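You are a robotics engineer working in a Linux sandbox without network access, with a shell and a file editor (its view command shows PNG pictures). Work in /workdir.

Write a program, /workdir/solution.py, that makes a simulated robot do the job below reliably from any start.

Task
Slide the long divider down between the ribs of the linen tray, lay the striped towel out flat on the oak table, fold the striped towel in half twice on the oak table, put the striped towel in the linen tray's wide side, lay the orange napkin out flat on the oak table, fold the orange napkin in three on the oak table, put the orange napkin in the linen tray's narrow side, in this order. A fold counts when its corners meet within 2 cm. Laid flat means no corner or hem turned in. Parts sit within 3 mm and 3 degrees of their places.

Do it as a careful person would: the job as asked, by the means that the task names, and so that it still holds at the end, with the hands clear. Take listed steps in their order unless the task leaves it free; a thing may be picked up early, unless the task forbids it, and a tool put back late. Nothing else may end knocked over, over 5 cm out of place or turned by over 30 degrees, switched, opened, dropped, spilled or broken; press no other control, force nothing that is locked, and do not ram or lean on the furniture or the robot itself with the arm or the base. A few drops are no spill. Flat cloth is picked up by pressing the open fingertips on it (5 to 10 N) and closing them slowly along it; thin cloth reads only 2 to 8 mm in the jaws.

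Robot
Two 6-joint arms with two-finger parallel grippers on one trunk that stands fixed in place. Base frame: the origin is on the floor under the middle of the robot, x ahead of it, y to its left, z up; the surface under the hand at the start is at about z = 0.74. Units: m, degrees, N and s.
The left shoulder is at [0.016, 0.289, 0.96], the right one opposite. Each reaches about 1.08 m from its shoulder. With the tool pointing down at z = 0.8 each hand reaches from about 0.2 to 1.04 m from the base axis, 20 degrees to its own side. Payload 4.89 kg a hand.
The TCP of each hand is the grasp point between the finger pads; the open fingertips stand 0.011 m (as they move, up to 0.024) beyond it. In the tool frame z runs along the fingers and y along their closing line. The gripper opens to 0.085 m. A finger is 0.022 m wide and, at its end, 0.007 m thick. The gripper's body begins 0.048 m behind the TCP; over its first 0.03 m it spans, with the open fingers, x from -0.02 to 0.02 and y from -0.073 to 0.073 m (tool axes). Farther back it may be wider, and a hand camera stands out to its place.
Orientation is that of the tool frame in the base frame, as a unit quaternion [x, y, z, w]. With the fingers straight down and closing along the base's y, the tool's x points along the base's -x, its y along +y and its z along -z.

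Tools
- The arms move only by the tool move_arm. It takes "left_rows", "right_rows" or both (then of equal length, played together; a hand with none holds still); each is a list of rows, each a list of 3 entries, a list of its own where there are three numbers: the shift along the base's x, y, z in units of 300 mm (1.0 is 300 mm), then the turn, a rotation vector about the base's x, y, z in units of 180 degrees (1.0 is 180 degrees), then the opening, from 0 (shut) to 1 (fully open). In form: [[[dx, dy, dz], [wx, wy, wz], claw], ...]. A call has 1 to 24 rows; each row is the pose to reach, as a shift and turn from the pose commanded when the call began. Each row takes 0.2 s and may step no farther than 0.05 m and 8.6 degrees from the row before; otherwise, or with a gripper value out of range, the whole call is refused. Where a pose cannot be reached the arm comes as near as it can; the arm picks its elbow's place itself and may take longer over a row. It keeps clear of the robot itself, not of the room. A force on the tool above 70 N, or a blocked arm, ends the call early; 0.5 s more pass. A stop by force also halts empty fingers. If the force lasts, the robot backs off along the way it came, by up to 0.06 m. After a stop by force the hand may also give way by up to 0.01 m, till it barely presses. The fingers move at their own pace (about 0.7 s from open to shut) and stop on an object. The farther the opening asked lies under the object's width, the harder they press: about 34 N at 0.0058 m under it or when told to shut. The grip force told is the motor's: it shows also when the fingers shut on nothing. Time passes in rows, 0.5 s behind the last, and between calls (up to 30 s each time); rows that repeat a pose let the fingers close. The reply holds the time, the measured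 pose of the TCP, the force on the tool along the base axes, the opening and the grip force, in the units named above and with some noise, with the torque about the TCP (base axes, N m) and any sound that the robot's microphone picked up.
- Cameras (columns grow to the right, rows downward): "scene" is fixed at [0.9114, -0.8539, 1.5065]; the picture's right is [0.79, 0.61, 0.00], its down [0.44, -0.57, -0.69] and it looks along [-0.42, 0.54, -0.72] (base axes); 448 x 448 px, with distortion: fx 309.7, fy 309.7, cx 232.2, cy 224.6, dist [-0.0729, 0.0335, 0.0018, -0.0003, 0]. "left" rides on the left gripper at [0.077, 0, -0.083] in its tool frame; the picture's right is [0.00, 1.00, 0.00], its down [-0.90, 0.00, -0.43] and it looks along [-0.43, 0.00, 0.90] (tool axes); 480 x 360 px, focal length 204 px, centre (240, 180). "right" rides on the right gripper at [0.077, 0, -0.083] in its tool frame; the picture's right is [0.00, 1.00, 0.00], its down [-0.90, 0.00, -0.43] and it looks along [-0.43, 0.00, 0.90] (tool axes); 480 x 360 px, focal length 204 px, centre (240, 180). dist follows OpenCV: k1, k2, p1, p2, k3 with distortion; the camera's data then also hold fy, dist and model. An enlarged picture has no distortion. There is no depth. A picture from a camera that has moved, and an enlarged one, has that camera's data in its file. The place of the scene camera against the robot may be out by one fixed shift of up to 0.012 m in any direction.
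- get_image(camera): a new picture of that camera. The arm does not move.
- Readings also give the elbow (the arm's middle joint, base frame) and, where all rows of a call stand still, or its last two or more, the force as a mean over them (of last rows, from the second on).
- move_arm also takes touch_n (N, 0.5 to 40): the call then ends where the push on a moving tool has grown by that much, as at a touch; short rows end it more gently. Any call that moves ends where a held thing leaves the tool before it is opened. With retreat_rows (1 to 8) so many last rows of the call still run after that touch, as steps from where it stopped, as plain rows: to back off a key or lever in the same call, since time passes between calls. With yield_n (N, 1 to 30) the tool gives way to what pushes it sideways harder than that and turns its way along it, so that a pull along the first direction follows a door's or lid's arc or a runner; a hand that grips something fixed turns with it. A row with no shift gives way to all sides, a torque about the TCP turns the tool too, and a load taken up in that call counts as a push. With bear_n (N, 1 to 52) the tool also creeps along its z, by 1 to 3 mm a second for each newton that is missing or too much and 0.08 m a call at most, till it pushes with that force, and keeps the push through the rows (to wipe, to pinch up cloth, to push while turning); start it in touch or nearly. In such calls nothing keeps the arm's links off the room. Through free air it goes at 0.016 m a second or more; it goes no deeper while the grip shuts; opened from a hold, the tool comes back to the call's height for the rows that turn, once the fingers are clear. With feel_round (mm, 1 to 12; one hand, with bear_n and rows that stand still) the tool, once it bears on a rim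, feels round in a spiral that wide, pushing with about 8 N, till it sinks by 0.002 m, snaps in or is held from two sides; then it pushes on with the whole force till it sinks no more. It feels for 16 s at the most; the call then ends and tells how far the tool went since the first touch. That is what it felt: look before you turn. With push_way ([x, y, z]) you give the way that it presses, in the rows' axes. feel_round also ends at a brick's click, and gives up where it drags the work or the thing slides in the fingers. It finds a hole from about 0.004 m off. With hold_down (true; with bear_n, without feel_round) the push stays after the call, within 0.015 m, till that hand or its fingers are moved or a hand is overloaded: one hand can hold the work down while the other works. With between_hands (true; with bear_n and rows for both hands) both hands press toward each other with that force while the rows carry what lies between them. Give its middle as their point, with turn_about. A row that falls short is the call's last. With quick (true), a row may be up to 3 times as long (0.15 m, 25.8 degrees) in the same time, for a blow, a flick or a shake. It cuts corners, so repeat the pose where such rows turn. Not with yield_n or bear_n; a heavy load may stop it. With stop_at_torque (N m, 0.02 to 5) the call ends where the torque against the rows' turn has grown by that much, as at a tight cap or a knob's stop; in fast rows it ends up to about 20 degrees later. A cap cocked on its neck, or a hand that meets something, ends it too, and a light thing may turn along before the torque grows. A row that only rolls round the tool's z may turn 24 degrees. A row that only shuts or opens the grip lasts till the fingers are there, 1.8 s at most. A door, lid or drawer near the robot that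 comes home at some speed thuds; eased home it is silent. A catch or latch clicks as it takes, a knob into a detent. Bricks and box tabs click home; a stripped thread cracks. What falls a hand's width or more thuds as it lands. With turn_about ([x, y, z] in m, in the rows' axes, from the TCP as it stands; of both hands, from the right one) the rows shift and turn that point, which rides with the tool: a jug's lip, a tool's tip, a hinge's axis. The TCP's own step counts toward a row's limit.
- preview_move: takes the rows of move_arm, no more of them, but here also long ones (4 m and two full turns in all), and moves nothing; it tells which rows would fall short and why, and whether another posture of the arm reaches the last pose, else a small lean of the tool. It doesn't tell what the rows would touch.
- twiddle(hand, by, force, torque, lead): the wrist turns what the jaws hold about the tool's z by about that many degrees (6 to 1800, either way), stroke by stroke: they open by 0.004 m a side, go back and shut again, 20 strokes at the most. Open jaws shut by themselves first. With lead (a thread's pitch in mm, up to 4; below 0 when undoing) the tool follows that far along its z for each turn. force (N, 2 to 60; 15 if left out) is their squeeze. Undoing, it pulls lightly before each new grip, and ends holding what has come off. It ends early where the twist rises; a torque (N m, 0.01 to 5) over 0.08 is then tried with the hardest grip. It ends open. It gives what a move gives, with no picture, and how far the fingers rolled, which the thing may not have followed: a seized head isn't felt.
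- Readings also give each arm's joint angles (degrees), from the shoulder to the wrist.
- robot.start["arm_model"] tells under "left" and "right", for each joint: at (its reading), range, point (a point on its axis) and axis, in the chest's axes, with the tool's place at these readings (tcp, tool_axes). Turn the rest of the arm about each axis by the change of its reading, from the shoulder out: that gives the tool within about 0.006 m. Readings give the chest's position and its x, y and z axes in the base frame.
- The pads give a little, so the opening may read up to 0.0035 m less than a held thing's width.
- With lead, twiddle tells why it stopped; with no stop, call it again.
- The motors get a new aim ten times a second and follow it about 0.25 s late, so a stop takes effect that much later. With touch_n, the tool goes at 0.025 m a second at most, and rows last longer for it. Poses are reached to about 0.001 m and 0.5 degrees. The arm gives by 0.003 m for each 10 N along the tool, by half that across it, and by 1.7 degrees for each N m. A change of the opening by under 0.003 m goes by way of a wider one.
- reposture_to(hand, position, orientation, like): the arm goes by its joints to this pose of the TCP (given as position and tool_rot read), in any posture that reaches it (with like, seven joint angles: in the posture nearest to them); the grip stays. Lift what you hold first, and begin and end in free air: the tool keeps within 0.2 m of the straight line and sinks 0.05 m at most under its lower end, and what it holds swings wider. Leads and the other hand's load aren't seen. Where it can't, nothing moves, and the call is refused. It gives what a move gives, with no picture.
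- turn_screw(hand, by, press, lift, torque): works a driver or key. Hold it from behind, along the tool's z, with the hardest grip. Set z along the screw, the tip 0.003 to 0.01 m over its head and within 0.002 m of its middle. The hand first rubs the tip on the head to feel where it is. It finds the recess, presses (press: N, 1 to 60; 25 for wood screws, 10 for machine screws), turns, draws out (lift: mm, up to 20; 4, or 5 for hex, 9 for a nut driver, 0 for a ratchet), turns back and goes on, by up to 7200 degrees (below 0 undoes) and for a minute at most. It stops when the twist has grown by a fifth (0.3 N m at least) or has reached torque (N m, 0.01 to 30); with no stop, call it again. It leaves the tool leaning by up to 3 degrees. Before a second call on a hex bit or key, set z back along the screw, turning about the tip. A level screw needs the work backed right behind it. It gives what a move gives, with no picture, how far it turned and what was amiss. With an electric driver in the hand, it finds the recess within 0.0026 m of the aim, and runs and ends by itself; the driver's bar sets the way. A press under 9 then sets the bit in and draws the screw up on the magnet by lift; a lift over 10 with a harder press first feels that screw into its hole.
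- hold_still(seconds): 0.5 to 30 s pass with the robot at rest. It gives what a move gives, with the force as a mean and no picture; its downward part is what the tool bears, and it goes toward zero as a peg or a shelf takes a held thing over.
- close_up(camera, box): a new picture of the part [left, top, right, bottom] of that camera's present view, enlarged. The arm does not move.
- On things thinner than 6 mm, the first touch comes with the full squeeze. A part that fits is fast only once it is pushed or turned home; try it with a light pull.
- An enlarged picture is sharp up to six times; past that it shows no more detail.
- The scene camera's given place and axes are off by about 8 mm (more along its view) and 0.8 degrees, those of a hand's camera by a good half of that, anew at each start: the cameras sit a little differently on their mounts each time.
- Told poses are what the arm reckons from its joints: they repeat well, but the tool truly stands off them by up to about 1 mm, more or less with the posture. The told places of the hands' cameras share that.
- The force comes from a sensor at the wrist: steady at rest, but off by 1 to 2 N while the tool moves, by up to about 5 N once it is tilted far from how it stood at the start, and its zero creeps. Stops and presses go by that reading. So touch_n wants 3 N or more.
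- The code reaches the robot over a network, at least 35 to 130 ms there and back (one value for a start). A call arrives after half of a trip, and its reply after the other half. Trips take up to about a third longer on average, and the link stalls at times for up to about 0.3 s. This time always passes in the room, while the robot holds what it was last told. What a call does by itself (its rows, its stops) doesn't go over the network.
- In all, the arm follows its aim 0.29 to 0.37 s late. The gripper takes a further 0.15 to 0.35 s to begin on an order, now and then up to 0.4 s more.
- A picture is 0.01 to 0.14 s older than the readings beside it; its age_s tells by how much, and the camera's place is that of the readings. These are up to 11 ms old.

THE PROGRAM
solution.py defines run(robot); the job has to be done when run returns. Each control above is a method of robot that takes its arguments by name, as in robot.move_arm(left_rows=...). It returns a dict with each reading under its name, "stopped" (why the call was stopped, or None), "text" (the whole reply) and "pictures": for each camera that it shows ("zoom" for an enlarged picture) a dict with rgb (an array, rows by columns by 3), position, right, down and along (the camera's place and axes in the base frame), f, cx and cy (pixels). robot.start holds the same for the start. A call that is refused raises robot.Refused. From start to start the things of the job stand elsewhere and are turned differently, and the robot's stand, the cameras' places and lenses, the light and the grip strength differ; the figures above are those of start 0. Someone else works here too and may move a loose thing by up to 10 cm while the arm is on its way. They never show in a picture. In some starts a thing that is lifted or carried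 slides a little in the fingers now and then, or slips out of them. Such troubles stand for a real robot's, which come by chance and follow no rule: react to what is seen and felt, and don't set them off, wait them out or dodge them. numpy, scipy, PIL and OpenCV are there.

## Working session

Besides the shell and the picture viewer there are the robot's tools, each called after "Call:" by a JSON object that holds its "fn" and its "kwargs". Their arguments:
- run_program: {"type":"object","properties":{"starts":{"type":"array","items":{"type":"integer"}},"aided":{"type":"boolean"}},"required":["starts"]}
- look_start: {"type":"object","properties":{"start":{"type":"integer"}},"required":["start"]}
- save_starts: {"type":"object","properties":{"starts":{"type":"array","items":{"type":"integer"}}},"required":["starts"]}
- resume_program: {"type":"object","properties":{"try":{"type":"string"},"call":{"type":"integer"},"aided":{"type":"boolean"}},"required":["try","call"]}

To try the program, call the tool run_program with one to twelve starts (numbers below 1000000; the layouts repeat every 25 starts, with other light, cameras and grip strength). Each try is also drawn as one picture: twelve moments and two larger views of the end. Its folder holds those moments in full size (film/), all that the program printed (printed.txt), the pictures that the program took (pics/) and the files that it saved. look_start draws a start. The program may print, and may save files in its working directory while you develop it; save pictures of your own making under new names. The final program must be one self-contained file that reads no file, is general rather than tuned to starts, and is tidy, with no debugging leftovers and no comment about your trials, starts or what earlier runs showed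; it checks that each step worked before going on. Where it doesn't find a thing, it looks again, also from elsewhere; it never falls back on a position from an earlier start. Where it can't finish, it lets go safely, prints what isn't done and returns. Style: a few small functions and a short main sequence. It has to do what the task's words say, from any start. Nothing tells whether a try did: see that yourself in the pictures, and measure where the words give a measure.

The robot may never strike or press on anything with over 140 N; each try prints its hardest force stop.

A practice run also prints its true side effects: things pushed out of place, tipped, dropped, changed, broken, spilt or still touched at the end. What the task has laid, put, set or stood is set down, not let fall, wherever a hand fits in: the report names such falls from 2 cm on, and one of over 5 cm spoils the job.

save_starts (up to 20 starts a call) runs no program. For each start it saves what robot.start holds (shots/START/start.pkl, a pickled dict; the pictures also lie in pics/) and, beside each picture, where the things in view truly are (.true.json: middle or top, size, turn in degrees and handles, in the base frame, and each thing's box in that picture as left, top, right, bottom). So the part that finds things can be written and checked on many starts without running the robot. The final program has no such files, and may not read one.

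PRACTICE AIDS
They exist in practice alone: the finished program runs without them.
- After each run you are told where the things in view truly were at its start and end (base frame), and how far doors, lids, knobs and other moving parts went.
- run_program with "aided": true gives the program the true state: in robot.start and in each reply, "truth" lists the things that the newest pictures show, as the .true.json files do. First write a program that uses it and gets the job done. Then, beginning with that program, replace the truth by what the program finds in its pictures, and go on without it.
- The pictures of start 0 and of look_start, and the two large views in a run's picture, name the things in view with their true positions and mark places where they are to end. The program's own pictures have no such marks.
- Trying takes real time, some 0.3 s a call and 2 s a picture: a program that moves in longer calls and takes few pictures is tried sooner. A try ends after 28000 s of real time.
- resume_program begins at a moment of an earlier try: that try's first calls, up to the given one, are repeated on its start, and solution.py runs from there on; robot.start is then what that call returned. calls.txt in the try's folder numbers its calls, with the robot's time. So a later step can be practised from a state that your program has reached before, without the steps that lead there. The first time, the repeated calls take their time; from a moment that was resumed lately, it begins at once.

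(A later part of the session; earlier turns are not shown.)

```bash
cd /workdir; cat dev/p/6_hands.py dev/p/7_steps.py
```

```text
# ---------------------------------------------------------------- handling cloth

def over(grips, height, gap):
    """The goals that hold the lowest corner of the open fingers this high above each grip's point."""
    goals = {}
    for hand, (p, rot) in grips.items():
        corner = [0.011, gap / 2 + 0.007, -drawn_back(gap)]
        goals[hand] = (p + UP * (height + abs(rot.as_matrix()[2]) @ corner), rot, gap)
    return goals


def drawn_back(gap):
    """How much shorter the fingers are when open."""
    return 0.0125 * (gap / OPEN) ** 3.5


def press(arms, grips, gap):
    """Press the open fingertips on the cloth. Returns a function that gives goals which keep that push."""
    arms.go(over(grips, 0.07, gap), over(grips, 0.025, gap))
    free = {h: arms.push(h) for h in grips}
    arms.go(*(over(grips, height, gap) for height in (0.007, 0.004, 0.002, 0.001, 0, -0.001)))
    for _ in range(5):
        lack = {h: PRESS - arms.push(h) + free[h] for h in grips}
        if max(map(abs, lack.values())) < 0.2 * PRESS:
            break
        arms.go({h: (arms.aim[h][0] - UP * GIVE * lack[h],) for h in grips}, step=0.001)
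    sunk = {h: arms.aim[h][0] - p for h, (p, _, _) in over(grips, 0, gap).items()}
    return lambda goal, gap: {h: (p + sunk[h], rot, gap) for h, (p, rot, _) in over(goal, 0, gap).items()}


def drag(bench, grips, *goals, gap=0.08):
    """Slide the cloth over the table under the open fingertips."""
    arms = bench.arms
    for hand in set(HANDS) - set(grips):
        bench.park(hand)
    pressing = press(arms, grips, gap)
    arms.go(*(pressing(goal, gap) for goal in goals), step=0.035)
    arms.shift(grips, UP * 0.09)


def pinch(bench, cloth, left, right, tilt):
    """Pinch up a ridge from left to right. Returns a function that gives goals for carrying the ridge.

    The ridge is carried a little slack and with its ends tilted up; pulled taut, the cloth hangs in flutes."""
    arms, centre, line = bench.arms, middle(left, right), heading(left - right)
    grips = {**reach("left", left, tool(line - 180, 4)), **reach("right", right, tool(line, 4))}
    arms.go(over(grips, 0.07, PINCH), hold=2)
    still_there(bench, cloth)
    pressing = press(arms, grips, PINCH)
    arms.go(pressing(grips, 0.0), hold=1)
    arms.shift(HANDS, UP * 0.007, hold=1)
    if not all(map(arms.holds, HANDS)):
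        arms.go(pressing(grips, 0.0), pressing(grips, PINCH + 0.015), rows=5, hold=2)
        arms.shift(HANDS, UP * 0.09)
        raise Again(f"the {cloth.name} is not pinched well")

    def carried(to, height, new_line=line, roll=0):
        spin, goals = turn(UP, new_line - line), {}
        for hand, (p, rot) in grips.items():
            p = at(to + spin.apply(p - centre - level(p - centre) * 0.001), height)
            goals.update(reach(hand, p, turn(way(new_line), roll) * spin * rot * turn(Y, tilt)))
        return goals
    return carried


def let_go(arms, hands, away):
    """Raise the upper finger off the cloth and draw the lower one out from under it."""
    across = arms.aim[hands[0]][1].apply(Y)
    arms.shift(hands, across * np.sign(across[2]) * 0.012, 0.028, rows=3, hold=2)
    arms.shift(hands, away + UP * 0.008, step=0.013)
    righted = turn(np.cross(UP, level(away)), -15)
    arms.go({h: (arms.aim[h][0] + level(away) * 0.02 + UP * 0.09, righted * arms.aim[h][1]) for h in hands})


def rolled(direction, roll):
    """Fingers closing in the upright plane of this direction, and pointing toward it by roll."""
    return turn(np.cross(direction, UP), roll) * tool(heading(direction) + 90)


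def sweep(arms, origin, direction, *stations, **options):
    """Take the left hand through stations (distance along the direction, height, roll)."""
    arms.go(*(reach("left", at(origin + direction * along, height), rolled(direction, roll), 0.3)
              for along, height, roll in stations), **options)


def tow(bench, p, direction, stops):
    """Drag a strip by its front, the hand turning as the strip trails behind it."""
    goals, tail = [{"left": (p, tool(heading(direction) % 180 - 90, LEAN))}], p - direction * 0.2
    for stop in stops:
        for p in np.linspace(p, stop, int(length(stop - p) / 0.033) + 2)[1:]:
            tail = p - level(p - tail) * 0.2
            goals.append({"left": (p, tool(heading(p - tail) % 180 - 90, LEAN))})
    drag(bench, *goals, gap=0.07)


def bring_over_edge(bench, cloth, overhang):
    """Slide a folded cloth along the front of the tray until its end sticks out over the table's left edge."""
    lane, beside = bench.near + 0.1, bench.tray.centre[1]
    route = [at(p) for p in ((lane + 0.07, beside - 0.32), (max(lane - 0.01, 0.305), beside - 0.2),
                             (lane - 0.01, beside - 0.06), (lane, bench.end - 0.1))]
    long = 0
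    for _ in range(8):
        front, back = cloth.ends(Y)
        direction, long = level(front - back), max(long - 0.002, length(front - back))
        front = back + direction * long   # an end that droops over the edge looks shorter than it is
        if abs(front[1] - bench.end - overhang) < 0.005 and direction[1] > 0.98:
            return
        if front[1] < bench.end - 0.06:
            start = front - direction * 0.075
            tow(bench, start, direction, [p for p in route if p[1] > start[1] - 0.05 * (p[0] < start[0])])
        else:
            drag(bench, {"left": (front - direction * 0.08, tool(heading(direction) - 90, LEAN))},
                 {"left": (at([lane, bench.end + overhang - 0.08]), tool(0, LEAN))}, gap=0.07)
        find(bench, cloth, at([lane, bench.end - long / 2]))
    raise Failed(f"the {cloth.name} does not come to the table's edge")


def take_by_end(bench, cloth, overhang, aside, thickness):
    """Grip all layers of a folded cloth, one finger under its overhanging end; returns where and how deep."""
    arms, rot = bench.arms, rolled(-Y, 52)

    def lower_finger(out, height, gap=0.074):
        return {"left": (at(edge + Y * out, height) + rot.apply([0, -gap / 2, drawn_back(gap)]), rot, gap)}

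    for deeper, needed in ((0, thickness), (0.008, thickness * 0.9), (0.016, thickness * 0.8)):
        bring_over_edge(bench, cloth, overhang + deeper)
        edge = at([cloth.ends(Y)[0][0] + aside, bench.end])
        arms.go(lower_finger(0.07, 0.08), lower_finger(0.06, -0.028), lower_finger(0.022, -0.028))
        arms.go(lower_finger(0.004, -0.028), step=0.0015, touch_n=5)   # feel for the table's edge
        beside = arms.aim["left"][0] + Y * 0.002
        arms.go({"left": (beside,)}, {"left": (beside + UP * 0.031,)}, lower_finger(0.001, 0.0065), step=0.008)
        arms.go(lower_finger(-0.003, 0.022, 0.0), rows=9, hold=5)
        if arms.width("left") > needed:
            return edge, overhang + deeper
        let_go(arms, ["left"], Y * 0.05)
        find(bench, cloth, middle(*cloth.corners))
    raise Failed(f"the layers of the {cloth.name} are not gripped together")


# ---------------------------------------------------------------- laying out, folding and stowing

def push_back(bench, cloth):
    """Slide a cloth out of the room that the other one needs."""
    front, back = find(bench, cloth, bench.place(0.55, 0.04)).ends(-X)
    if cloth.corners[:, 0].min() < bench.near + 0.48:
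        drag(bench, reach("right", front + level(back - front) * 0.16, tool(heading(back - front), 20)),
             reach("right", bench.place(0.67, 0.035), tool(0, 20)), gap=0.04)
        if find(bench, cloth, bench.place(0.62, 0.035)).corners[:, 0].min() < bench.near + 0.47:
            raise Again(f"the {cloth.name} is in the way")


def fetch(bench, cloth):
    """Slide a rumpled cloth to the front and turn it so that its pleats run from left to right."""
    a, b, c, d = find(bench, cloth, bench.place(0.55, -0.1)).side(Y)
    pleats = (heading(max(a + b - c - d, a + c - b - d, key=length)) - 45) % 180 + 45
    start, yaw = middle(a, b, c, d), (pleats - 45) % 90 + 45
    if pleats < 135:
        via, goal = at([bench.near + 0.33, start[1]]), bench.place(0.28)
    else:
        start, via, goal = start - X * 0.03, bench.place(0.4, -0.06), bench.place(max(0.45 - bench.near, 0.1), 0.03)
    drag(bench, reach("right", start, tool(yaw)), reach("right", via, tool(yaw)),
         reach("right", goal, tool(yaw + 90 - pleats)), gap=0.075)
    if length(middle(*find(bench, cloth, goal).corners) - goal) > 0.08:
        raise Again(f"the {cloth.name} did not come along")


def pull_out(bench, cloth, x):
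    """Draw the far hem back to x."""
    (hem, out), goal = cloth.border(X), bench.place(x - bench.near)
    drag(bench, reach("right", hem - out * 0.014, tool(heading(out), -10)), reach("right", goal, tool(0, -10)))
    find(bench, cloth, goal - X * cloth.long / 2)


def pull_in(bench, cloth):
    """Draw the near hem to the table's edge, where a part of it that is turned under falls open."""
    hem, out = cloth.border(-X)
    edge, inside = (reach("left", bench.place(x), tool(0, -4)) for x in (0.008, 0.113))
    drag(bench, reach("left", hem - out * 0.027, tool(heading(-out), -4)), edge)
    if cloth.extent(X) > cloth.long - 0.085:
        drag(bench, inside, *[edge] * 5, inside)
    find(bench, cloth, bench.place(cloth.long / 3))


def flatten(bench, cloth):
    """Draw the cloth to and fro by its hems until its outline has its full size."""
    goal = max(bench.near + 0.02 + cloth.long, 0.66)
    if cloth.extent(X) < 0.17:
        pull_out(bench, cloth, goal)
    for attempt in range(7):
        if cloth.misfit(cloth.long, cloth.wide).min() > -0.012 - 0.002 * attempt:
            return
        pull_in(bench, cloth)
        pull_out(bench, cloth, goal)
    raise Failed(f"the {cloth.name} does not lie flat")


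def turn_across(bench, cloth):
    """Turn the flat cloth by two corners until each hand can reach one of its hems."""
    _, left, right, _ = cloth.side(-X)
    centre, inward = middle(*cloth.corners), level(right - left) * 0.035
    angle = 121 - heading(np.subtract(*cloth.ends(-X))) % 360
    goal = bench.place(min(0.255, 0.56 - bench.near), -0.12)

    def grips(share):
        spin, to = turn(UP, angle * share), centre + (goal - centre) * share
        return {**reach("left", to + spin.apply(left + inward - centre), spin * tool(-30, 18 * share - 18)),
                **reach("right", to + spin.apply(right - inward - centre), spin * tool(120))}

    drag(bench, *map(grips, np.linspace(0, 1, 10)), gap=0.04)
    if find(bench, cloth, goal, 31).extent(way(121)) < cloth.long - 0.03:
        raise Failed(f"the {cloth.name} did not turn flat")


def check_fold(cloth, long, wide):
    misfit = abs(cloth.misfit(long, wide)).max()
    if misfit > 0.035:
        raise Failed(f"the outline of the folded {cloth.name} is {misfit * 100:.0f} cm off")


def fold_lengthwise(bench, cloth):
    """Lift the cloth by the middle of both hems, so that its halves hang together, and lay it down."""
    arms, (left, right) = bench.arms, find(bench, cloth, middle(*cloth.corners), 31).ends(way(121))
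    inward, start, drop = level(right - left) * 0.019, middle(left, right), cloth.wide / 2 - 0.02
    ridge = pinch(bench, cloth, left + inward, right - inward, 6)
    line, ahead, end = 105, way(15), bench.place(0.255, -0.085)
    foot = end - ahead * (drop + 0.05)
    arms.go(ridge(start, 0.012), ridge(start, drop * 0.6), ridge(start, drop + 0.02),
            ridge(middle(start, foot), drop + 0.04, line + 8), ridge(foot, drop + 0.035, line), step=0.03, hold=5)
    arms.go(ridge(foot + ahead * 0.01, drop + 0.02, line), ridge(foot + ahead * 0.09, drop - 0.02, line, 20),
            ridge(end - ahead * 0.02, 0.035, line, 40), ridge(end, 0.012, line, 40), step=0.02)
    let_go(arms, HANDS, ahead * 0.06)
    check_fold(find(bench, cloth, end - ahead * 0.07, 15), cloth.long, cloth.wide / 2)


def fold_across(bench, cloth):
    """Carry one end of the strip over and a little too far, so that its loose corners trail as it lands."""
    (grip, _), (a, b, c, d) = take_by_end(bench, cloth, 0.024, -0.012, 0.0018), cloth.side(Y)
    skew = np.clip(heading(b - a) + heading(d - c), -12, 12)
    end = c + turn(UP, skew).apply((grip - a) * (X - Y)) + [-0.003, 0.0285, 0]
    arc = ((0.34, 0.05, 10), (0.29, 0.09, -35), (0.26, 0.115, -45), (0.21, 0.15, -45), (0.16, 0.15, -45),
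           (0.1, 0.135, -45), (0.04, 0.1, -45), (-0.006, 0.06, -45), (0, 0.018, -45))
    bench.arms.go(*(reach("left", at(end + Y * to_go - X * 0.008 * bool(to_go), height),
                          rolled(way(skew * (1 - to_go / 0.4) - 90), roll), 0.3)
                    for to_go, height, roll in arc), step=0.02)
    let_go(bench.arms, ["left"], -Y * 0.045)
    check_fold(find(bench, cloth, middle(c, d) + Y * cloth.long / 4), cloth.long / 2, cloth.wide / 2)


def turn_round(bench, cloth):
    """Turn the folded cloth end for end, so that it will be carried by the end where its layers are loose."""
    front, back = cloth.ends(-Y)
    direction = level(front - back)
    tow(bench, front - direction * 0.075, direction, [bench.place(0.1, 0.06), bench.place(0.15, -0.06)])
    front, back = find(bench, cloth, bench.place(0.14, -0.02)).ends(-Y)
    drag(bench, {"left": (middle(front, back), tool(heading(front - back)))},
         {"left": (bench.place(0.14, -0.02), tool(95))})
    if length(find(bench, cloth, bench.place(0.14, -0.02)).misfit(cloth.long / 2, cloth.wide / 2)) > 0.06:
        raise Failed(f"the {cloth.name} did not keep its folds")


def fold_in_three(bench, cloth):
    """Lift the cloth a third from its near hem, and lay that ridge on the far hem."""
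    flatten(bench, find(bench, cloth, middle(*cloth.corners)))
    arms, (right, left, _, _) = bench.arms, cloth.side(-X)
    third, held, inward = cloth.long / 3, 0.022, level(right - left)
    ahead, swing = np.cross(UP, inward), third - held
    left, right = left + ahead * (third - 0.003) + inward * 0.022, right + ahead * (third - 0.008) - inward * 0.017
    ridge, start = pinch(bench, cloth, left, right, 0), middle(left, right)
    arms.go(ridge(start, 0.012), ridge(start, swing + 0.012),
            ridge(start + ahead * 0.022, swing + 0.012, roll=15), step=0.015, hold=2)
    hem = [corner_near(bench, camera, cloth, corner, -ahead * swing)
           for camera, corner in zip((bench.left, bench.right), cloth.side(X))]
    line = heading(hem[0] - hem[1]) + 1.5
    ahead = way(line - 90)
    end = middle(*hem) - ahead * (held - 0.004) + inward * 0.009
    arms.go(ridge(end - ahead * swing * 0.35, swing * 0.76, line, 33), ridge(end, 0.018, line, 33), step=0.015)
    let_go(arms, HANDS, ahead * 0.06)
    check_fold(find(bench, cloth, end - ahead * 0.02), cloth.wide, third)


def stow(bench, cloth, side, width, overhang, aside, thickness, roll):
    """Let the folded cloth hang from one end, set its foot down at the tray's far wall and lay it in."""
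    arms, tray = bench.arms, refind_tray(bench)
    edge, overhang = take_by_end(bench, cloth, overhang, aside, thickness)
    end, along, drop = at(tray.point([-0.1, side + aside * 0.6, 0])), tray.rot.apply(X), cloth.extent(Y) - overhang
    peek("grip")
    sweep(arms, edge, -Y, (0.02, 0.05, 15), (0.05, 0.09, roll - 20), (0.08, 0.16, roll - 15),
          (0.1, drop + 0.1, roll - 10), step=0.025)
    sweep(arms, end, along, (drop + 0.052, drop + 0.1, roll), step=0.03, hold=6)
    peek("over")
    sweep(arms, end, along, (drop + 0.052, drop + 0.022, roll), (drop - 0.053, drop - 0.018, roll),
          (0.04, 0.05, roll + 10), (0.015, 0.026, 28), (0, 0.024, 28), step=0.02)
    peek("held")
    let_go(arms, ["left"], -along * (overhang + 0.008))
    centre = at(tray.point(Y * side))
    spots = tray.rot.inv().apply(find(bench, cloth, centre).spots - centre)
    if (abs(spots[:, :2]) - [DIVIDER_SIZE[0] / 2, width / 2]).max() > 0.02:
        raise Failed(f"the {cloth.name} does not lie within its side of the tray")


# ---------------------------------------------------------------- the job

def stand_clear(arms):
    """Set down whatever is held, open the fingers and raise both hands."""
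    for hand in HANDS:
        p, _, gap = arms.aim[hand]
        if gap < 0.001 < arms.width(hand):
            arms.go({hand: (at(p, 0.015),)}, touch_n=6)
        arms.shift([hand], 0, max(gap, arms.width(hand) + 0.02), rows=3)
        arms.go({hand: (at(p, max(p[2] - TABLE, 0.2)),)})


def attempt(bench, step, *things):
    for _ in range(10):
        try:
            return step(bench, *things)
        except Again as trouble:
            print(f"Trying again: {trouble}.")
            stand_clear(bench.arms)
    raise Failed("ten attempts went wrong")


def run(robot):
    bench = Bench(robot)
    towel, napkin = Cloth("striped towel", striped, 0.448, 0.29), Cloth("orange napkin", orange, 0.277, 0.268)
    steps = [("finding the table and the tray", survey),
             ("sliding the divider in", insert_divider),
             ("making room for the towel", push_back, napkin),
             ("fetching the towel", fetch, towel),
             ("laying the towel flat", flatten, towel),
             ("turning the towel", turn_across, towel),
             ("folding the towel once", fold_lengthwise, towel),
             ("folding the towel again", fold_across, towel),
             ("turning the folded towel", turn_round, towel),
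             ("putting the towel in the wide side", stow, towel, *WIDE_SIDE, 0.027, 0.012, 0.0034, -10),
             ("fetching the napkin", fetch, napkin),
             ("laying the napkin flat", flatten, napkin),
             ("folding the napkin in three", fold_in_three, napkin),
             ("putting the napkin in the narrow side", stow, napkin, *NARROW_SIDE, 0.034, 0, 0.002, 18)]
    try:
        while steps:
            attempt(bench, *steps[0][1:])
            steps.pop(0)
        print("The job is done.")
    except (Failed, robot.Refused, ValueError) as trouble:
        print(f"Stopped: {trouble}. Not done: {', '.join(step[0] for step in steps)}.")
        stand_clear(bench.arms)
```

```bash
cd /workdir; ls runs/071_start52 | head; sed -n 175,200p runs/071_start52/calls.txt; cat runs/071_start52/printed.txt | tail; cat dev/x0.py; cat dev/b.sh dev/final.sh dev/s.sh
```

```text
calls.txt
film
film.png
pics
printed.txt
solution.py
175 280.1 s move_arm
176 282.1 s move_arm
177 287.7 s move_arm
178 289.2 s move_arm
179 292.0 s move_arm
180 292.1 s get_image
181 296.1 s move_arm
182 298.1 s move_arm
183 299.3 s move_arm
184 300.5 s move_arm
185 303.4 s move_arm
186 303.5 s get_image
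187 306.7 s move_arm
188 310.2 s move_arm
189 312.5 s move_arm
190 314.6 s move_arm
191 320.3 s move_arm
192 323.5 s move_arm
193 325.3 s move_arm
194 327.0 s move_arm
195 328.4 s move_arm
196 331.0 s move_arm
197 331.1 s get_image
198 332.6 s move_arm
199 333.6 s move_arm
200 335.0 s move_arm
Stopped: the outline of the folded striped towel is 23 cm off. Not done: folding the towel again, turning the folded towel, putting the towel in the wide side, fetching the napkin, laying the napkin flat, folding the napkin in three, putting the napkin in the narrow side.
def own(c): return np.array(KNOWN[c.name]["own_corners"])
def _f(r, b, c, *a):
    if c.name not in KNOWN: return log("see", len(REC) - 1, c.name[0], mm(c.misfit(0, 0)))
    T = np.array(KNOWN[c.name]["corners"]); d = c.corners[:, :2] - T[length(T[None, :, :2] - c.corners[:, None, :2]).argmin(1), :2]; o = own(c)
    log("see", len(REC) - 1, traceback.extract_stack()[-4].name, c.name[0], mm(middle(*c.corners)[:2] - b.place(0)[:2]), "sides", mm(c.misfit(0, 0)), "own", mm(length(o - np.roll(o, 1, 0))), "open", KNOWN[c.name]["lies_open"], "top", mm(KNOWN[c.name]["top_z"] - TABLE), "err", mm(length(d)))
wrap("find", _f)
def score(c, stage, seen=False):
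    if c.name not in KNOWN: return ""
    o = own(c); T = np.array(KNOWN[c.name]["corners"])
    if c.name[0] == "o":
        v = level(o[3] - o[2]); u = np.cross(v, UP)
        if np.ptp(o[:, 2]) > 0.06: return "D" + mm([length(o[3] - o[0]), length(o[2] - o[1])])
        s = "H" + mm([(o[3] - o[0]) @ u, (o[2] - o[1]) @ u]) + "lat" + mm([(o[0] - o[3]) @ v, (o[1] - o[2]) @ v])
        if seen:
            w = c.spots @ v; A, Z = (c.spots[abs(w - e) < 0.012] @ u for e in (w.max() - 0.018, w.min() + 0.018))
            s += "in" + mm([o[0] @ u - A.min(), o[1] @ u - Z.min(), Z.max() - o[2] @ u, A.max() - o[3] @ u])
        return s
    if not seen and stage == "stow": return "D" + mm(length(o - np.median(o, 0)))
    if stage == "fold_lengthwise":
        v = level(o[0] - o[3]); u = np.cross(v, UP); return "E" + mm([[(o[i] - o[j]) @ u, (o[i] - o[j]) @ v] for i, j in ((1, 0), (2, 3))])
    u = level(np.subtract(*c.ends(-Y if stage == "fold_across" else X))); v = np.cross(UP, u)
    return "E" + mm([[(o[i] - o[3]) @ u, (o[i] - o[3]) @ v] for i in range(3)]) + "max" + mm(length(o[:, None, :2] - o[None, :, :2]).max())
def _a(r, b, step, *things):
    n = step.__name__; extra = ""
    if n.startswith("fold") or n == "stow": extra = score(things[0], n, True)
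    if n == "stow" and things[0].name in KNOWN:
        T = b.tray.rot.inv().apply(np.array(KNOWN[things[0].name]["corners"]) - b.tray.point(Y * things[1])); extra += " x" + mm([T[:, 0].min(), T[:, 0].max()]) + "y" + mm([T[:, 1].min(), T[:, 1].max()]) + "top" + mm(KNOWN[things[0].name]["top_z"] - TABLE)
    if n == "flatten" and things[0].name in KNOWN: extra = KNOWN[things[0].name]["lies_open"]
    log("DONE", n, extra)
_sv = survey; survey.__name__ = "survey"
wrap("attempt", _a)
wrap("pinch", lambda r, b, *a: log("pinch", mm([b.arms.width(h) for h in HANDS], 1)))
wrap("take_by_end", lambda r, b, c, *o: log("bite", mm(b.arms.width("left"), 1), "over", mm(c.side(Y)[:2, 1] - b.end), c.name in KNOWN and mm(np.sort(np.array(KNOWN[c.name]["corners"])[:, 1])[2:] - KNOWN["oak table"]["top"][1] - 0.6)))
wrap("corner_near", lambda r, b, cam, c, p, sh: log("hem", mm((r - p - sh)[:2]), c.name in KNOWN and mm((r - own(c)[3 if cam.hand == "left" else 2])[:2])))
_run = run
def print(*a, **k):
    import builtins; builtins.print(*a, **k)
    if not k: log("PRINT", str(a[0])[:130])
run = guarded(lambda robot: _run(Spy(robot)))
_lg = let_go
def peek(tag):
    fr = [f for f in traceback.extract_stack() if f.name.startswith("fold") or f.name == "stow"][-1].name
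    B[0].arms.robot.get_image(camera="left"); log("PEEK", tag, fr, len(REC) - 1, score(CUR[0], fr))
def let_go(*a, **k):
    _lg(*a, **k)
def VAR(): return B[0].end > 0.7
ONLY = None
_at = attempt
def attempt(b, step, *things):
    if ONLY and things and (things[0].name[0] if step.__name__ != "push_back" else "s") != ONLY(): return
    return _at(b, step, *things)
CUR = [None]
_fi = find
def find(b, c, *a): CUR[0] = c; return _fi(b, c, *a)
DROP = []
_pu = pick_up_divider
def pick_up_divider(b):
    d = _pu(b)
    if DROP and DROP.pop():
        rng = np.random.default_rng(int(b.tray.centre[0] * 1e5)); t = rng.uniform(0.15, 1); seat = at(b.tray.point(Y * SLOT), 0.085)
        d = carry(b.arms, d, (at(d.centre, 0.09), d.rot))
        carry(b.arms, d, (d.centre + (seat - d.centre) * t, turn(UP, heading(d.rot.apply(X)) * (1 - t)) * turn(X, rng.choice([-12, 12])))); b.arms.shift(["left"], 0, 0.02, hold=3); log("PRINT drop at %.2f" % t); raise Again("test drop")
    return d
#!/bin/bash
cd /workdir; cat dev/p/*.py dev/hook.py dev/x.py > solution.py; python3 -c "import solution"
#!/bin/bash
cd /workdir; python3 - <<'PY'
import glob,re
s="\n\n\n".join(open(f).read().strip("\n") for f in sorted(glob.glob("dev/p/*.py")))+"\n"
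s=re.sub(r' *peek\(".*"\)\n','',s)
open("solution.py","w").write(s)
print(len(s.split("\n")),"lines; long:",[i+1 for i,l in enumerate(s.split("\n")) if len(l)>120], "triple blanks:", "\n\n\n\n" in s)
PY
python3 -c "import solution"; python3 -m pyflakes solution.py 2>/dev/null
#!/bin/bash
# summary of a run
for d in /workdir/runs/$1_start*; do echo "${d##*_start}:" $(grep -E 'DONE (fold|stow|flatten)|PEEK|PRINT|EXC|Error|hookerr|  !' $d/log.txt | grep -vE 'changed by as much|other arm; short by 0.0[012]' | sed -E 's/^ *([0-9]+) DONE (fold_)?/\1 /; s/PRINT //; s/^ *[0-9]+ PEEK ([a-z]+) [a-z_]+ [0-9]+/\1/; s/hand out of reach.*: the arm//; s/ m and .* degrees.//; s/out\[[^]]*\]//; s/lengthwise/F1/; s/across/F2/; s/in_three/F3/; s/flatten/fl/' | cut -c1-150 | tr '\n' '|'); done
```

```bash
cd /workdir; cat runs/072_start29/log.txt | cut -c1-220 | tail -60; ls dev
```

```text
  12 fit T 3 3 12 [746.0,239.2] -0.39 0.96
  26 fit T 18 3 5 [748.0,238.5] -0.83 0.99 [2.2,0.7,-3.6,-2.1,3.8,-5.1]
  26 fit T 18 12 1 [748.3,238.8] -0.80 1.00 [2.4,-0.4,-6.4,3.0,3.7,-4.6]
  40 fit T 28 2 5 [746.6,240.5] -0.53 0.93 [-2.5,1.4,-2.2,1.8,-7.3,-5.8]
  40 fit T 28 8 1 [746.8,239.7] -0.85 0.93 [-3.7,1.2,-5.5,5.8,-6.6,-12.4]
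  40 table [343.1,669.3] [0.73, 0.07, 0.74] [0.746, 0.24, 0.762]
  40 DONE survey 
  50 see 29 fetch o [558,54] sides [266,136,259,163] own [90,261,129,264] open 0.52 top 20 err [3,2,5,6]
  69 see 30 fetch o [134,1] sides [247,132,271,119] own [82,259,85,247] open 0.46 top 26 err [3,1,3,4]
  69 DONE fetch 
  83 see 31 pull_out o [210,-1] sides [256,236,266,242] own [203,265,209,251] open 0.85 top 17 err [2,2,1,4]
 112 see 32 pull_in o [96,-2] sides [270,232,280,215] own [238,258,232,271] open 0.86 top 5 err [12,14,1,5]
 127 see 33 pull_out o [187,4] sides [272,264,280,272] own [271,264,279,270] open 1.0 top 5 err [4,2,5,5]
 127 DONE flatten 1.0
 129 see 34 fold_in_three o [187,5] sides [272,262,278,274] own [271,264,279,270] open 1.0 top 5 err [4,3,4,5]
 143 pinch [1.6,1.9]
 146 hem [24,-22] [2,-1]
 146 hem [-18,-22] [1,-3]
 149 PEEK a fold_in_three 39 H[13,90]lat[0,24]
 151 PEEK b fold_in_three 40 H[38,93]lat[6,24]
 153 PEEK c fold_in_three 42 H[38,94]lat[6,24]
 155 PEEK d fold_in_three 44 H[38,94]lat[6,24]
 161 see 46 fold_in_three o [224,-17] sides [274,56,271,94] own [40,263,97,274] open 0.32 top 40 err [13,3,1,5]
 161 RAISE attempt Failed('the outline of the folded orange napkin is 4 cm off') ['[27.5,28.1]', '[27.5,28.1]', '[27.5,85.3]']
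 161 PRINT Stopped: the outline of the folded orange napkin is 4 cm off. Not done: folding the napkin in three, putting the napkin in the nar
at.sh
b.sh
base.py
c1.py
cloth1.py
cloth2.py
cloth3.py
crop.py
dbg.py
dv.py
dw.py
e.py
e.sh
e1.py
e10.py
e11.py
e12.py
e13.py
e2.py
e20.py
e25.py
e26.py
e28.py
e3.py
e33.py
e38.py
e39.py
e4.py
e42.py
e43.py
e5.py
e6.py
e7.py
e8.py
e9.py
ed.py
final.sh
h.py
hook.py
ins.py
last.py
lay.py
m1.py
mont.py
off.py
p
pq.py
r.py
s.sh
sol071.py
sum.py
t5.py
t6.py
t7.py
t8.py
v.py
x.py
x0.py
```

```bash
cd /workdir; cat dev/mont.py; ls runs/072_start29/pics | tail -40; cat dev/hook.py
```

```text
import sys,glob,os
from PIL import Image, ImageDraw
out=sys.argv[1]; cols=int(sys.argv[2]); fs=sys.argv[3:]
ims=[Image.open(f).convert('RGB') for f in fs]
sc=float(os.environ.get('SC',1))
ims=[i.resize((int(i.width*sc),int(i.height*sc)),Image.LANCZOS) for i in ims]
w=max(i.width for i in ims);h=max(i.height for i in ims)
M=Image.new('RGB',(w*cols,h*((len(ims)+cols-1)//cols)))
for k,(i,f) in enumerate(zip(ims,fs)):
    ImageDraw.Draw(i).text((2,2),'/'.join(f.replace('/pics','').split('/')[-2:]),fill=(255,255,0))
    M.paste(i,(w*(k%cols),h*(k//cols)))
M.save(out)
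046_zoom.json
046_zoom.png
050_right.json
050_right.png
052_right.json
052_right.png
065_right.json
065_right.png
074_right.json
074_right.png
093_right.json
093_right.png
103_right.json
103_right.png
105_right.json
105_right.png
108_left.json
108_left.png
109_right.json
109_right.png
118_left.json
118_left.png
119_right.json
119_right.png
122_left.json
122_left.png
124_left.json
124_left.png
125_right.json
125_right.png
127_left.json
127_left.png
128_right.json
128_right.png
130_left.json
130_left.png
131_right.json
131_right.png
135_right.json
135_right.png

# ================= debug hook
import pickle, traceback
np.set_printoptions(precision=1, suppress=True, linewidth=250)
KNOWN, REC, CLOCK, W = {}, [], [0], []
def log(*a):
    with open("log.txt", "a") as f: print("%4.0f" % CLOCK[0], *a, file=f)
def mm(v, d=0): return str(np.round(np.asarray(v, float) * 1000, d).astype(float if d else int).tolist()).replace(" ", "")
class Spy:
    def __init__(s, robot): s.robot, s.start, s.Refused, s.n = robot, robot.start, robot.Refused, 0; s.keep("start", {}, robot.start)
    def keep(s, name, kw, rep):
        KNOWN.update({x["name"]: x for x in (rep.get("truth") or [])}); CLOCK[0] = rep.get("time", CLOCK[0])
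        if name in ("get_image", "close_up"):
            for p in rep["pictures"].values():
                pickle.dump(dict(pic=p, truth=rep.get("truth"), cam=kw["camera"], t=CLOCK[0], call=s.n, who=[f.name for f in traceback.extract_stack()][-9:-2], cal=STATE()), open("p%03d.pkl" % len(REC), "wb")); REC.append(1)
        elif name == "move_arm":
            W.append(mm([rep[h + "_gripper_width"] for h in HANDS], 1))
            extra = [l for l in rep["text"].split("\n") if not l.startswith(("left_", "right_", "chest", "time", "left joints", "right joints", "hardest")) and "stops so far" not in l]
            if extra and not ("held thing" in rep["text"] and min(r[-1][2] for k, r in kw.items() if k.endswith("rows")) > 0): log("  !", " | ".join(extra).replace("; the commanded pose is now the measured one", " CP").replace("approached as far as the arm can", "")[:200])
    def __getattr__(s, name):
        def call(**kw): s.n += 1; rep = getattr(s.robot, name)(**kw); s.keep(name, kw, rep); return rep
        return call
B = []
def STATE(): return B and dict(near=B[0].near, end=B[0].end, tray=B[0].tray and (B[0].tray.centre, B[0].tray.rot.as_quat()), left=(B[0].left.mount, B[0].left.oak.copy()), right=(B[0].right.mount, B[0].right.oak.copy()))
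_init = Bench.__init__
def _i(s, r): _init(s, r); B.append(s)
Bench.__init__ = _i
def wrap(name, after):
    f = globals()[name]
    def g(*a, **k):
        try: r = f(*a, **k)
        except (Again, Failed) as e: log("RAISE", name, repr(e), W[-3:]); raise
        try: after(r, *a, **k)
        except Exception as e: log("hookerr", name, repr(e))
        return r
    globals()[name] = g
def rel(box):
    if box.size is TRAY_SIZE or not B[0].tray: return mm(box.centre[:2], 1) + " %.2f" % heading(box.rot.apply(X))
    t = B[0].tray; return mm(t.rot.inv().apply(box.centre - at(t.point(Y * SLOT), 0.03)), 1) + mm((t.rot.inv() * box.rot).as_euler("xyz", degrees=True) / 1000, 2)
wrap("fit", lambda r, box, views, free, spans, cameras=(): log("fit", "T" if box.size is TRAY_SIZE else "D", len(REC), len(views), mm(spans[-1]), rel(r[0]), "%.2f" % r[1], *(mm(c.mount, 1) for c in cameras)))
wrap("carry", lambda r, *a, **k: log("carry", rel(r), mm(B[0].arms.width("left"), 1)))
wrap("survey", lambda r, b: log("table", mm([b.near, b.end], 1), KNOWN.get("oak table", {}).get("top"), KNOWN.get("linen tray", {}).get("centre")))
def guarded(f):
    def g(robot):
        try: f(robot)
        except Exception: log("EXC", traceback.format_exc()[-700:])
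    return g
```

```bash
cd /workdir/runs/072_start29/pics; python3 ../../../dev/mont.py /tmp/a.png 3 118_left.png 119_right.png 122_left.png 124_left.png 125_right.png 135_right.png
```

```text
(no output)
```

View /tmp/a.png

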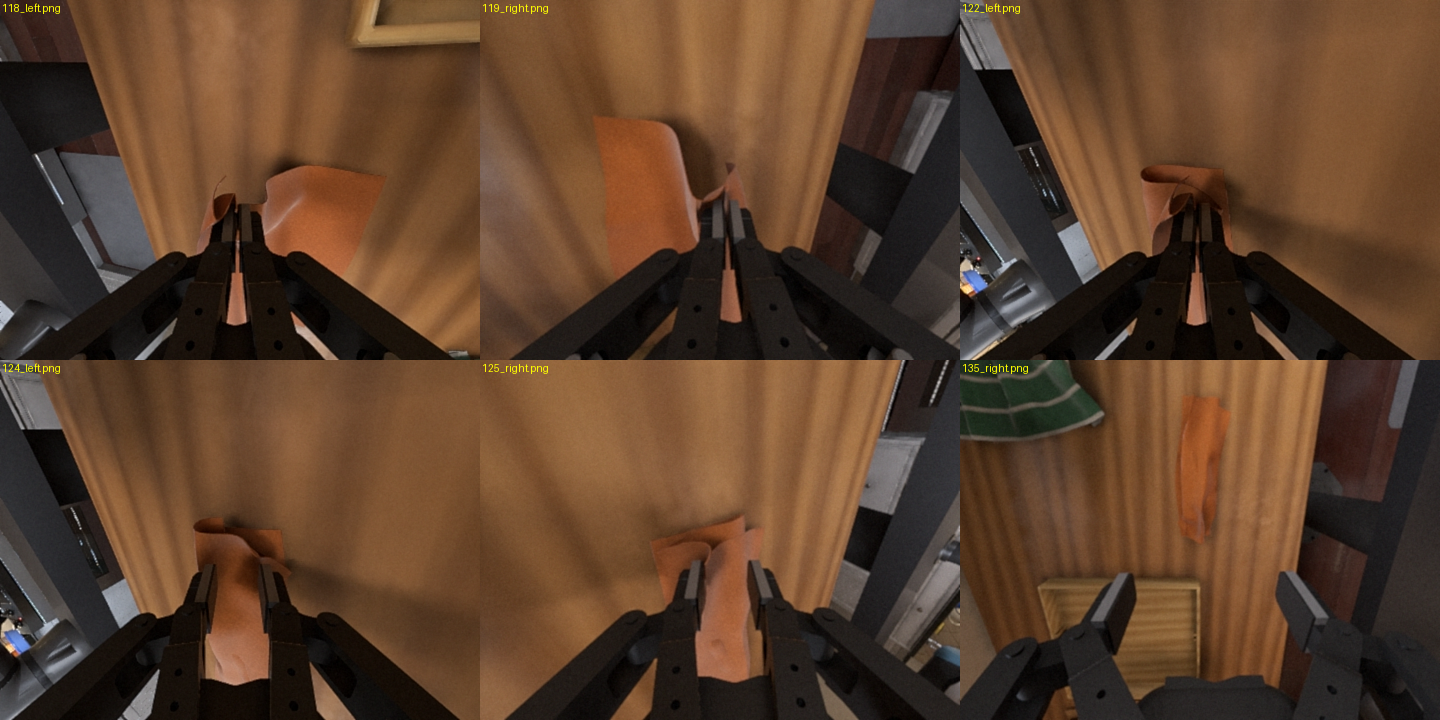

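```bash
cd /workdir; for r in 066 067 068 069 070 072; do echo == $r; bash dev/s.sh $r 2>/dev/null | grep F3 | sed -E 's/^([0-9]+:).*\|[0-9]+ F3/\1 F3/' | cut -c1-330; done
```

```text
== 066
26: F3 H[248,236]lat[-7,3]in[-6,1,37,29]| 534 The job is done.|
27: F3 H[240,246]lat[10,22]in[6,5,25,26]| 501 The job is done.|
29: F3 H[248,242]lat[5,13]in[1,-9,43,24]| 530 The job is done.|
31: F3 H[236,213]lat[1,9]in[12,19,47,29]| 476 The job is done.|
32: F3 H[259,240]lat[-3,3]in[1,-2,37,11]| 464 The job is done.|
34: F3 H[211,259]lat[10,16]in[47,-2,20,15]| 445 The job is done.|
4: F3 H[230,272]lat[27,30]in[10,-28,12,24]| 503 The job is done.|
40: F3 H[237,260]lat[15,27]in[16,-9,25,19]| 479 The job is done.|
== 067
26: F3 H[238,242]lat[12,14]in[10,12,2,8]| 316 The job is done.|
27: F3 H[240,260]lat[17,22]in[12,-2,18,20]| 331 The job is done.|
28: F3 H[249,259]lat[16,20]in[2,-2,22,21]| 248 The job is done.|
29: F3 H[246,251]lat[7,16]in[2,3,21,23]| 353 The job is done.|
31: F3 H[247,257]lat[8,17]in[7,-3,22,18]| 262 The job is done.|
32: F3 H[248,260]lat[10,13]in[2,-2,11,9]| 313 The job is done.|
33: F3 H[249,238]lat[4,9]in[2,2,35,22]| 343 The job is done.|
34: F3 H[272,272]lat[10,10]in[0,2,3,-1]| 218 The job is done.|
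37: F3 H[249,263]lat[18,27]in[1,-4,19,23]| 350 The job is done.|
38: F3 H[248,262]lat[16,21]in[5,-3,19,17]| 266 The job is done.|
4: F3 H[247,244]lat[1,12]in[3,-5,38,24]| 346 The job is done.|
40: F3 H[250,261]lat[5,17]in[2,-5,22,20]| 287 The job is done.|
== 068
30: F3 H[76,95]lat[4,10]in[12,8,-2,0]|grip H[75,94]lat[9,8]|over D[73,77]|held H[72,97]lat[-2,17]|766 stow H[74,97]lat[2,16]in[10,2,1,3] x[-129,149]y[-57,44]top25| 766 The job is done.|
33: F3 H[80,92]lat[7,10]in[-4,-13,1,3]|grip H[78,93]lat[9,10]|over D[80,85]|held H[79,76]lat[0,13]|672 stow H[81,76]lat[5,11]in[3,11,3,1] x[-135,150]y[-56,40]top27| 672 The job is done.|
36: F3 H[81,100]lat[3,9]in[6,6,-1,2]|grip H[77,101]lat[5,10]|over D[76,87]|held H[76,101]lat[-4,14]|807 stow H[76,101]lat[0,13]in[11,4,-3,1] x[-131,149]y[-55,51]top28| 807 The job is done.|
4: F3 H[77,92]lat[6,10]in[5,3,-1,2]|grip H[75,91]lat[11,9]|over D[74,93]|held H[74,103]lat[6,14]|852 stow H[75,103]lat[2,13]in[9,3,-2,1] x[-136,148]y[-51,55]top27| 852 The job is done.|
41: F3 H[83,103]lat[2,6]in[3,3,1,0]|grip H[78,104]lat[0,8]|over D[80,91]|held H[83,102]lat[-2,9]|741 stow H[83,102]lat[1,9]in[4,0,0,1] x[-130,149]y[-49,56]top29| 741 The job is done.|
42: F3 H[83,99]lat[2,10]in[4,2,1,2]|grip H[66,97]lat[1,12]|over D[77,83]|held H[77,84]lat[-5,14]|748 stow H[78,83]lat[3,14]in[3,7,0,4] x[-136,150]y[-54,43]top29| 748 The job is done.|
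43: F3 H[87,87]lat[3,8]in[6,5,0,0]|grip H[87,83]lat[8,12]|over D[89,72]|held H[86,68]lat[-4,13]|740 stow H[94,68]lat[3,12]in[4,21,14,-3] x[-129,150]y[-51,53]top20| 740 The job is done.|
47: F3 H[79,104]lat[7,12]in[7,4,-2,0]|grip H[71,103]lat[5,13]|over D[77,87]|held H[75,85]lat[-3,14]|697 stow H[76,85]lat[5,13]in[6,6,-1,2] x[-133,153]y[-53,44]top26| 697 The job is done.|
48: F3 H[80,97]lat[3,7]in[5,4,1,1]|grip H[76,97]lat[5,7]|over D[79,84]|held H[77,82]lat[-1,9]|781 stow H[79,83]lat[2,9]in[6,8,-2,-1] x[-134,149]y[-56,43]top25| 781 The job is done.|
49: F3 H[86,92]lat[4,10]in[3,4,2,2]|grip H[82,92]lat[2,12]|over D[88,74]|held H[87,76]lat[-1,11]|942 stow H[91,77]lat[0,10]in[4,12,0,-1] x[-131,148]y[-45,46]top27| 942 The job is done.|
== 069
25: F3 H[79,93]lat[3,10]in[4,6,2,2]|grip H[77,92]lat[6,10]|over D[76,86]|held H[75,101]lat[1,16]|692 stow H[76,101]lat[2,14]in[5,2,-1,3] x[-132,146]y[-58,48]top26| 692 The job is done.|
30: F3 H[85,95]lat[7,9]in[6,5,0,1]|grip H[84,94]lat[5,11]|over D[86,79]|held H[84,78]lat[-3,11]|663 stow H[86,78]lat[2,9]in[1,8,0,1] x[-131,152]y[-49,47]top33| 663 The job is done.|
33: F3 H[77,107]lat[13,38]in[8,-16,2,2]|grip H[73,107]lat[17,27]|over D[75,81]|held H[72,84]lat[4,16]|658 stow H[77,84]lat[7,15]in[6,1,2,3] x[-135,150]y[-49,40]top23| 658 The job is done.|
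36: F3 H[87,89]lat[1,8]in[2,5,-1,1]|grip H[75,86]lat[2,11]|over D[82,77]|held H[83,76]lat[-4,9]|652 stow H[85,76]lat[-1,9]in[1,12,2,3] x[-133,151]y[-56,47]top25| 652 The job is done.|
39: F3 H[86,86]lat[-3,4]in[3,6,3,1]|grip H[71,87]lat[1,7]|over D[80,74]|held H[81,69]lat[-10,6]|708 stow H[84,69]lat[-2,7]in[1,21,12,2] x[-135,142]y[-66,43]top25| 708 The job is done.|
41: F3 H[86,90]lat[1,2]in[3,5,1,0]|grip H[80,89]lat[-1,5]|over D[80,75]|held H[81,75]lat[0,4]|656 stow H[86,75]lat[-1,4]in[-2,11,7,2] x[-134,146]y[-53,42]top24| 656 The job is done.|
42: F3 H[74,88]lat[4,8]in[8,5,0,5]|grip H[68,87]lat[11,8]|over D[65,97]|held H[64,106]lat[6,17]|615 stow H[68,106]lat[7,17]in[12,-1,-1,13] x[-136,147]y[-59,47]top25| 615 The job is done.|
43: F3 H[76,89]lat[6,11]in[7,6,1,4]|grip H[71,87]lat[16,10]|over D[71,92]|held H[66,101]lat[-5,17]|634 stow H[73,102]lat[7,16]in[10,4,-4,2] x[-136,147]y[-61,45]top23| 634 The job is done.|
47: F3 H[85,90]lat[3,8]in[5,9,-1,-1]|grip H[83,90]lat[2,8]|over D[85,77]|held H[86,82]lat[0,10]|660 stow H[87,82]lat[1,8]in[3,6,-2,0] x[-132,148]y[-45,45]top26| 660 The job is done.|
48: F3 H[87,82]lat[-3,4]in[3,7,0,1]|grip H[83,82]lat[-2,6]|over D[85,71]|held H[87,70]lat[-7,8]|752 stow H[94,70]lat[-3,6]in[4,18,8,1] x[-134,139]y[-53,47]top24| 752 The job is done.|
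49: F3 H[80,88]lat[1,8]in[2,6,1,6]|grip H[76,88]lat[5,7]|over D[76,85]|held H[74,75]lat[-6,12]|798 stow H[78,75]lat[1,12]in[4,14,3,3] x[-137,149]y[-63,42]top26| 798 The job is done.|
== 070
== 072
26: F3 H[78,88]lat[4,8]in[4,2,4,3]|grip H[76,87]lat[7,8]|514 stow H[76,78]lat[4,10]in[7,8,0,3] x[-133,151]y[-53,40]top25| 514 The job is done.|
28: F3 H[85,91]lat[3,7]in[3,6,0,0]|grip H[71,89]lat[2,11]|496 stow H[80,37]lat[-1,7]in[0,21,45,9] x[-139,144]y[-69,46]top27| 496 The job is done.|
31: F3 H[82,92]lat[7,7]in[5,6,-1,-1]|grip H[78,91]lat[5,9]|511 stow H[81,68]lat[4,10]in[4,20,14,-1] x[-133,147]y[-57,48]top28| 511 The job is done.|
33: F3 H[76,79]lat[1,7]in[7,-15,0,1]|grip H[74,80]lat[9,6]|504 stow H[75,69]lat[0,9]in[5,17,14,9] x[-124,148]y[-57,46]top22| 504 The job is done.|
34: F3 H[75,90]lat[6,9]in[8,1,2,-1]|grip H[76,90]lat[9,9]|504 stow H[81,69]lat[1,11]in[2,23,11,2] x[-134,143]y[-65,43]top24| 504 The job is done.|
37: F3 H[73,101]lat[10,12]in[9,2,0,7]|grip H[63,99]lat[13,14]|495 stow H[69,105]lat[9,19]in[14,1,-4,6] x[-138,148]y[-57,48]top21| 495 The job is done.|
38: F3 H[82,96]lat[1,6]in[5,3,1,-2]|grip H[77,95]lat[7,7]|512 stow H[81,70]lat[-1,4]in[1,18,12,4] x[-135,143]y[-53,50]top27| 512 The job is done.|
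42: F3 H[77,91]lat[1,6]in[3,5,1,8]|grip H[69,91]lat[5,10]|504 stow H[73,102]lat[4,13]in[8,2,-1,11] x[-136,145]y[-62,43]top29| 504 The job is done.|
43: F3 H[76,98]lat[7,10]in[8,4,0,3]|grip H[70,98]lat[13,11]|514 stow H[72,105]lat[8,17]in[11,1,-3,5] x[-137,148]y[-61,45]top23| 514 The job is done.|
46: F3 H[75,94]lat[8,7]in[8,2,3,6]|grip H[68,94]lat[13,7]|513 stow H[71,106]lat[10,15]in[13,-1,-2,5] x[-136,150]y[-65,42]top25| 513 The job is done.|
52: F3 H[82,94]lat[2,7]in[2,2,2,2]|grip H[67,92]lat[-1,11]|518 stow H[78,69]lat[2,8]in[4,23,14,6] x[-137,143]y[-66,45]top25| 518 The job is done.|
```

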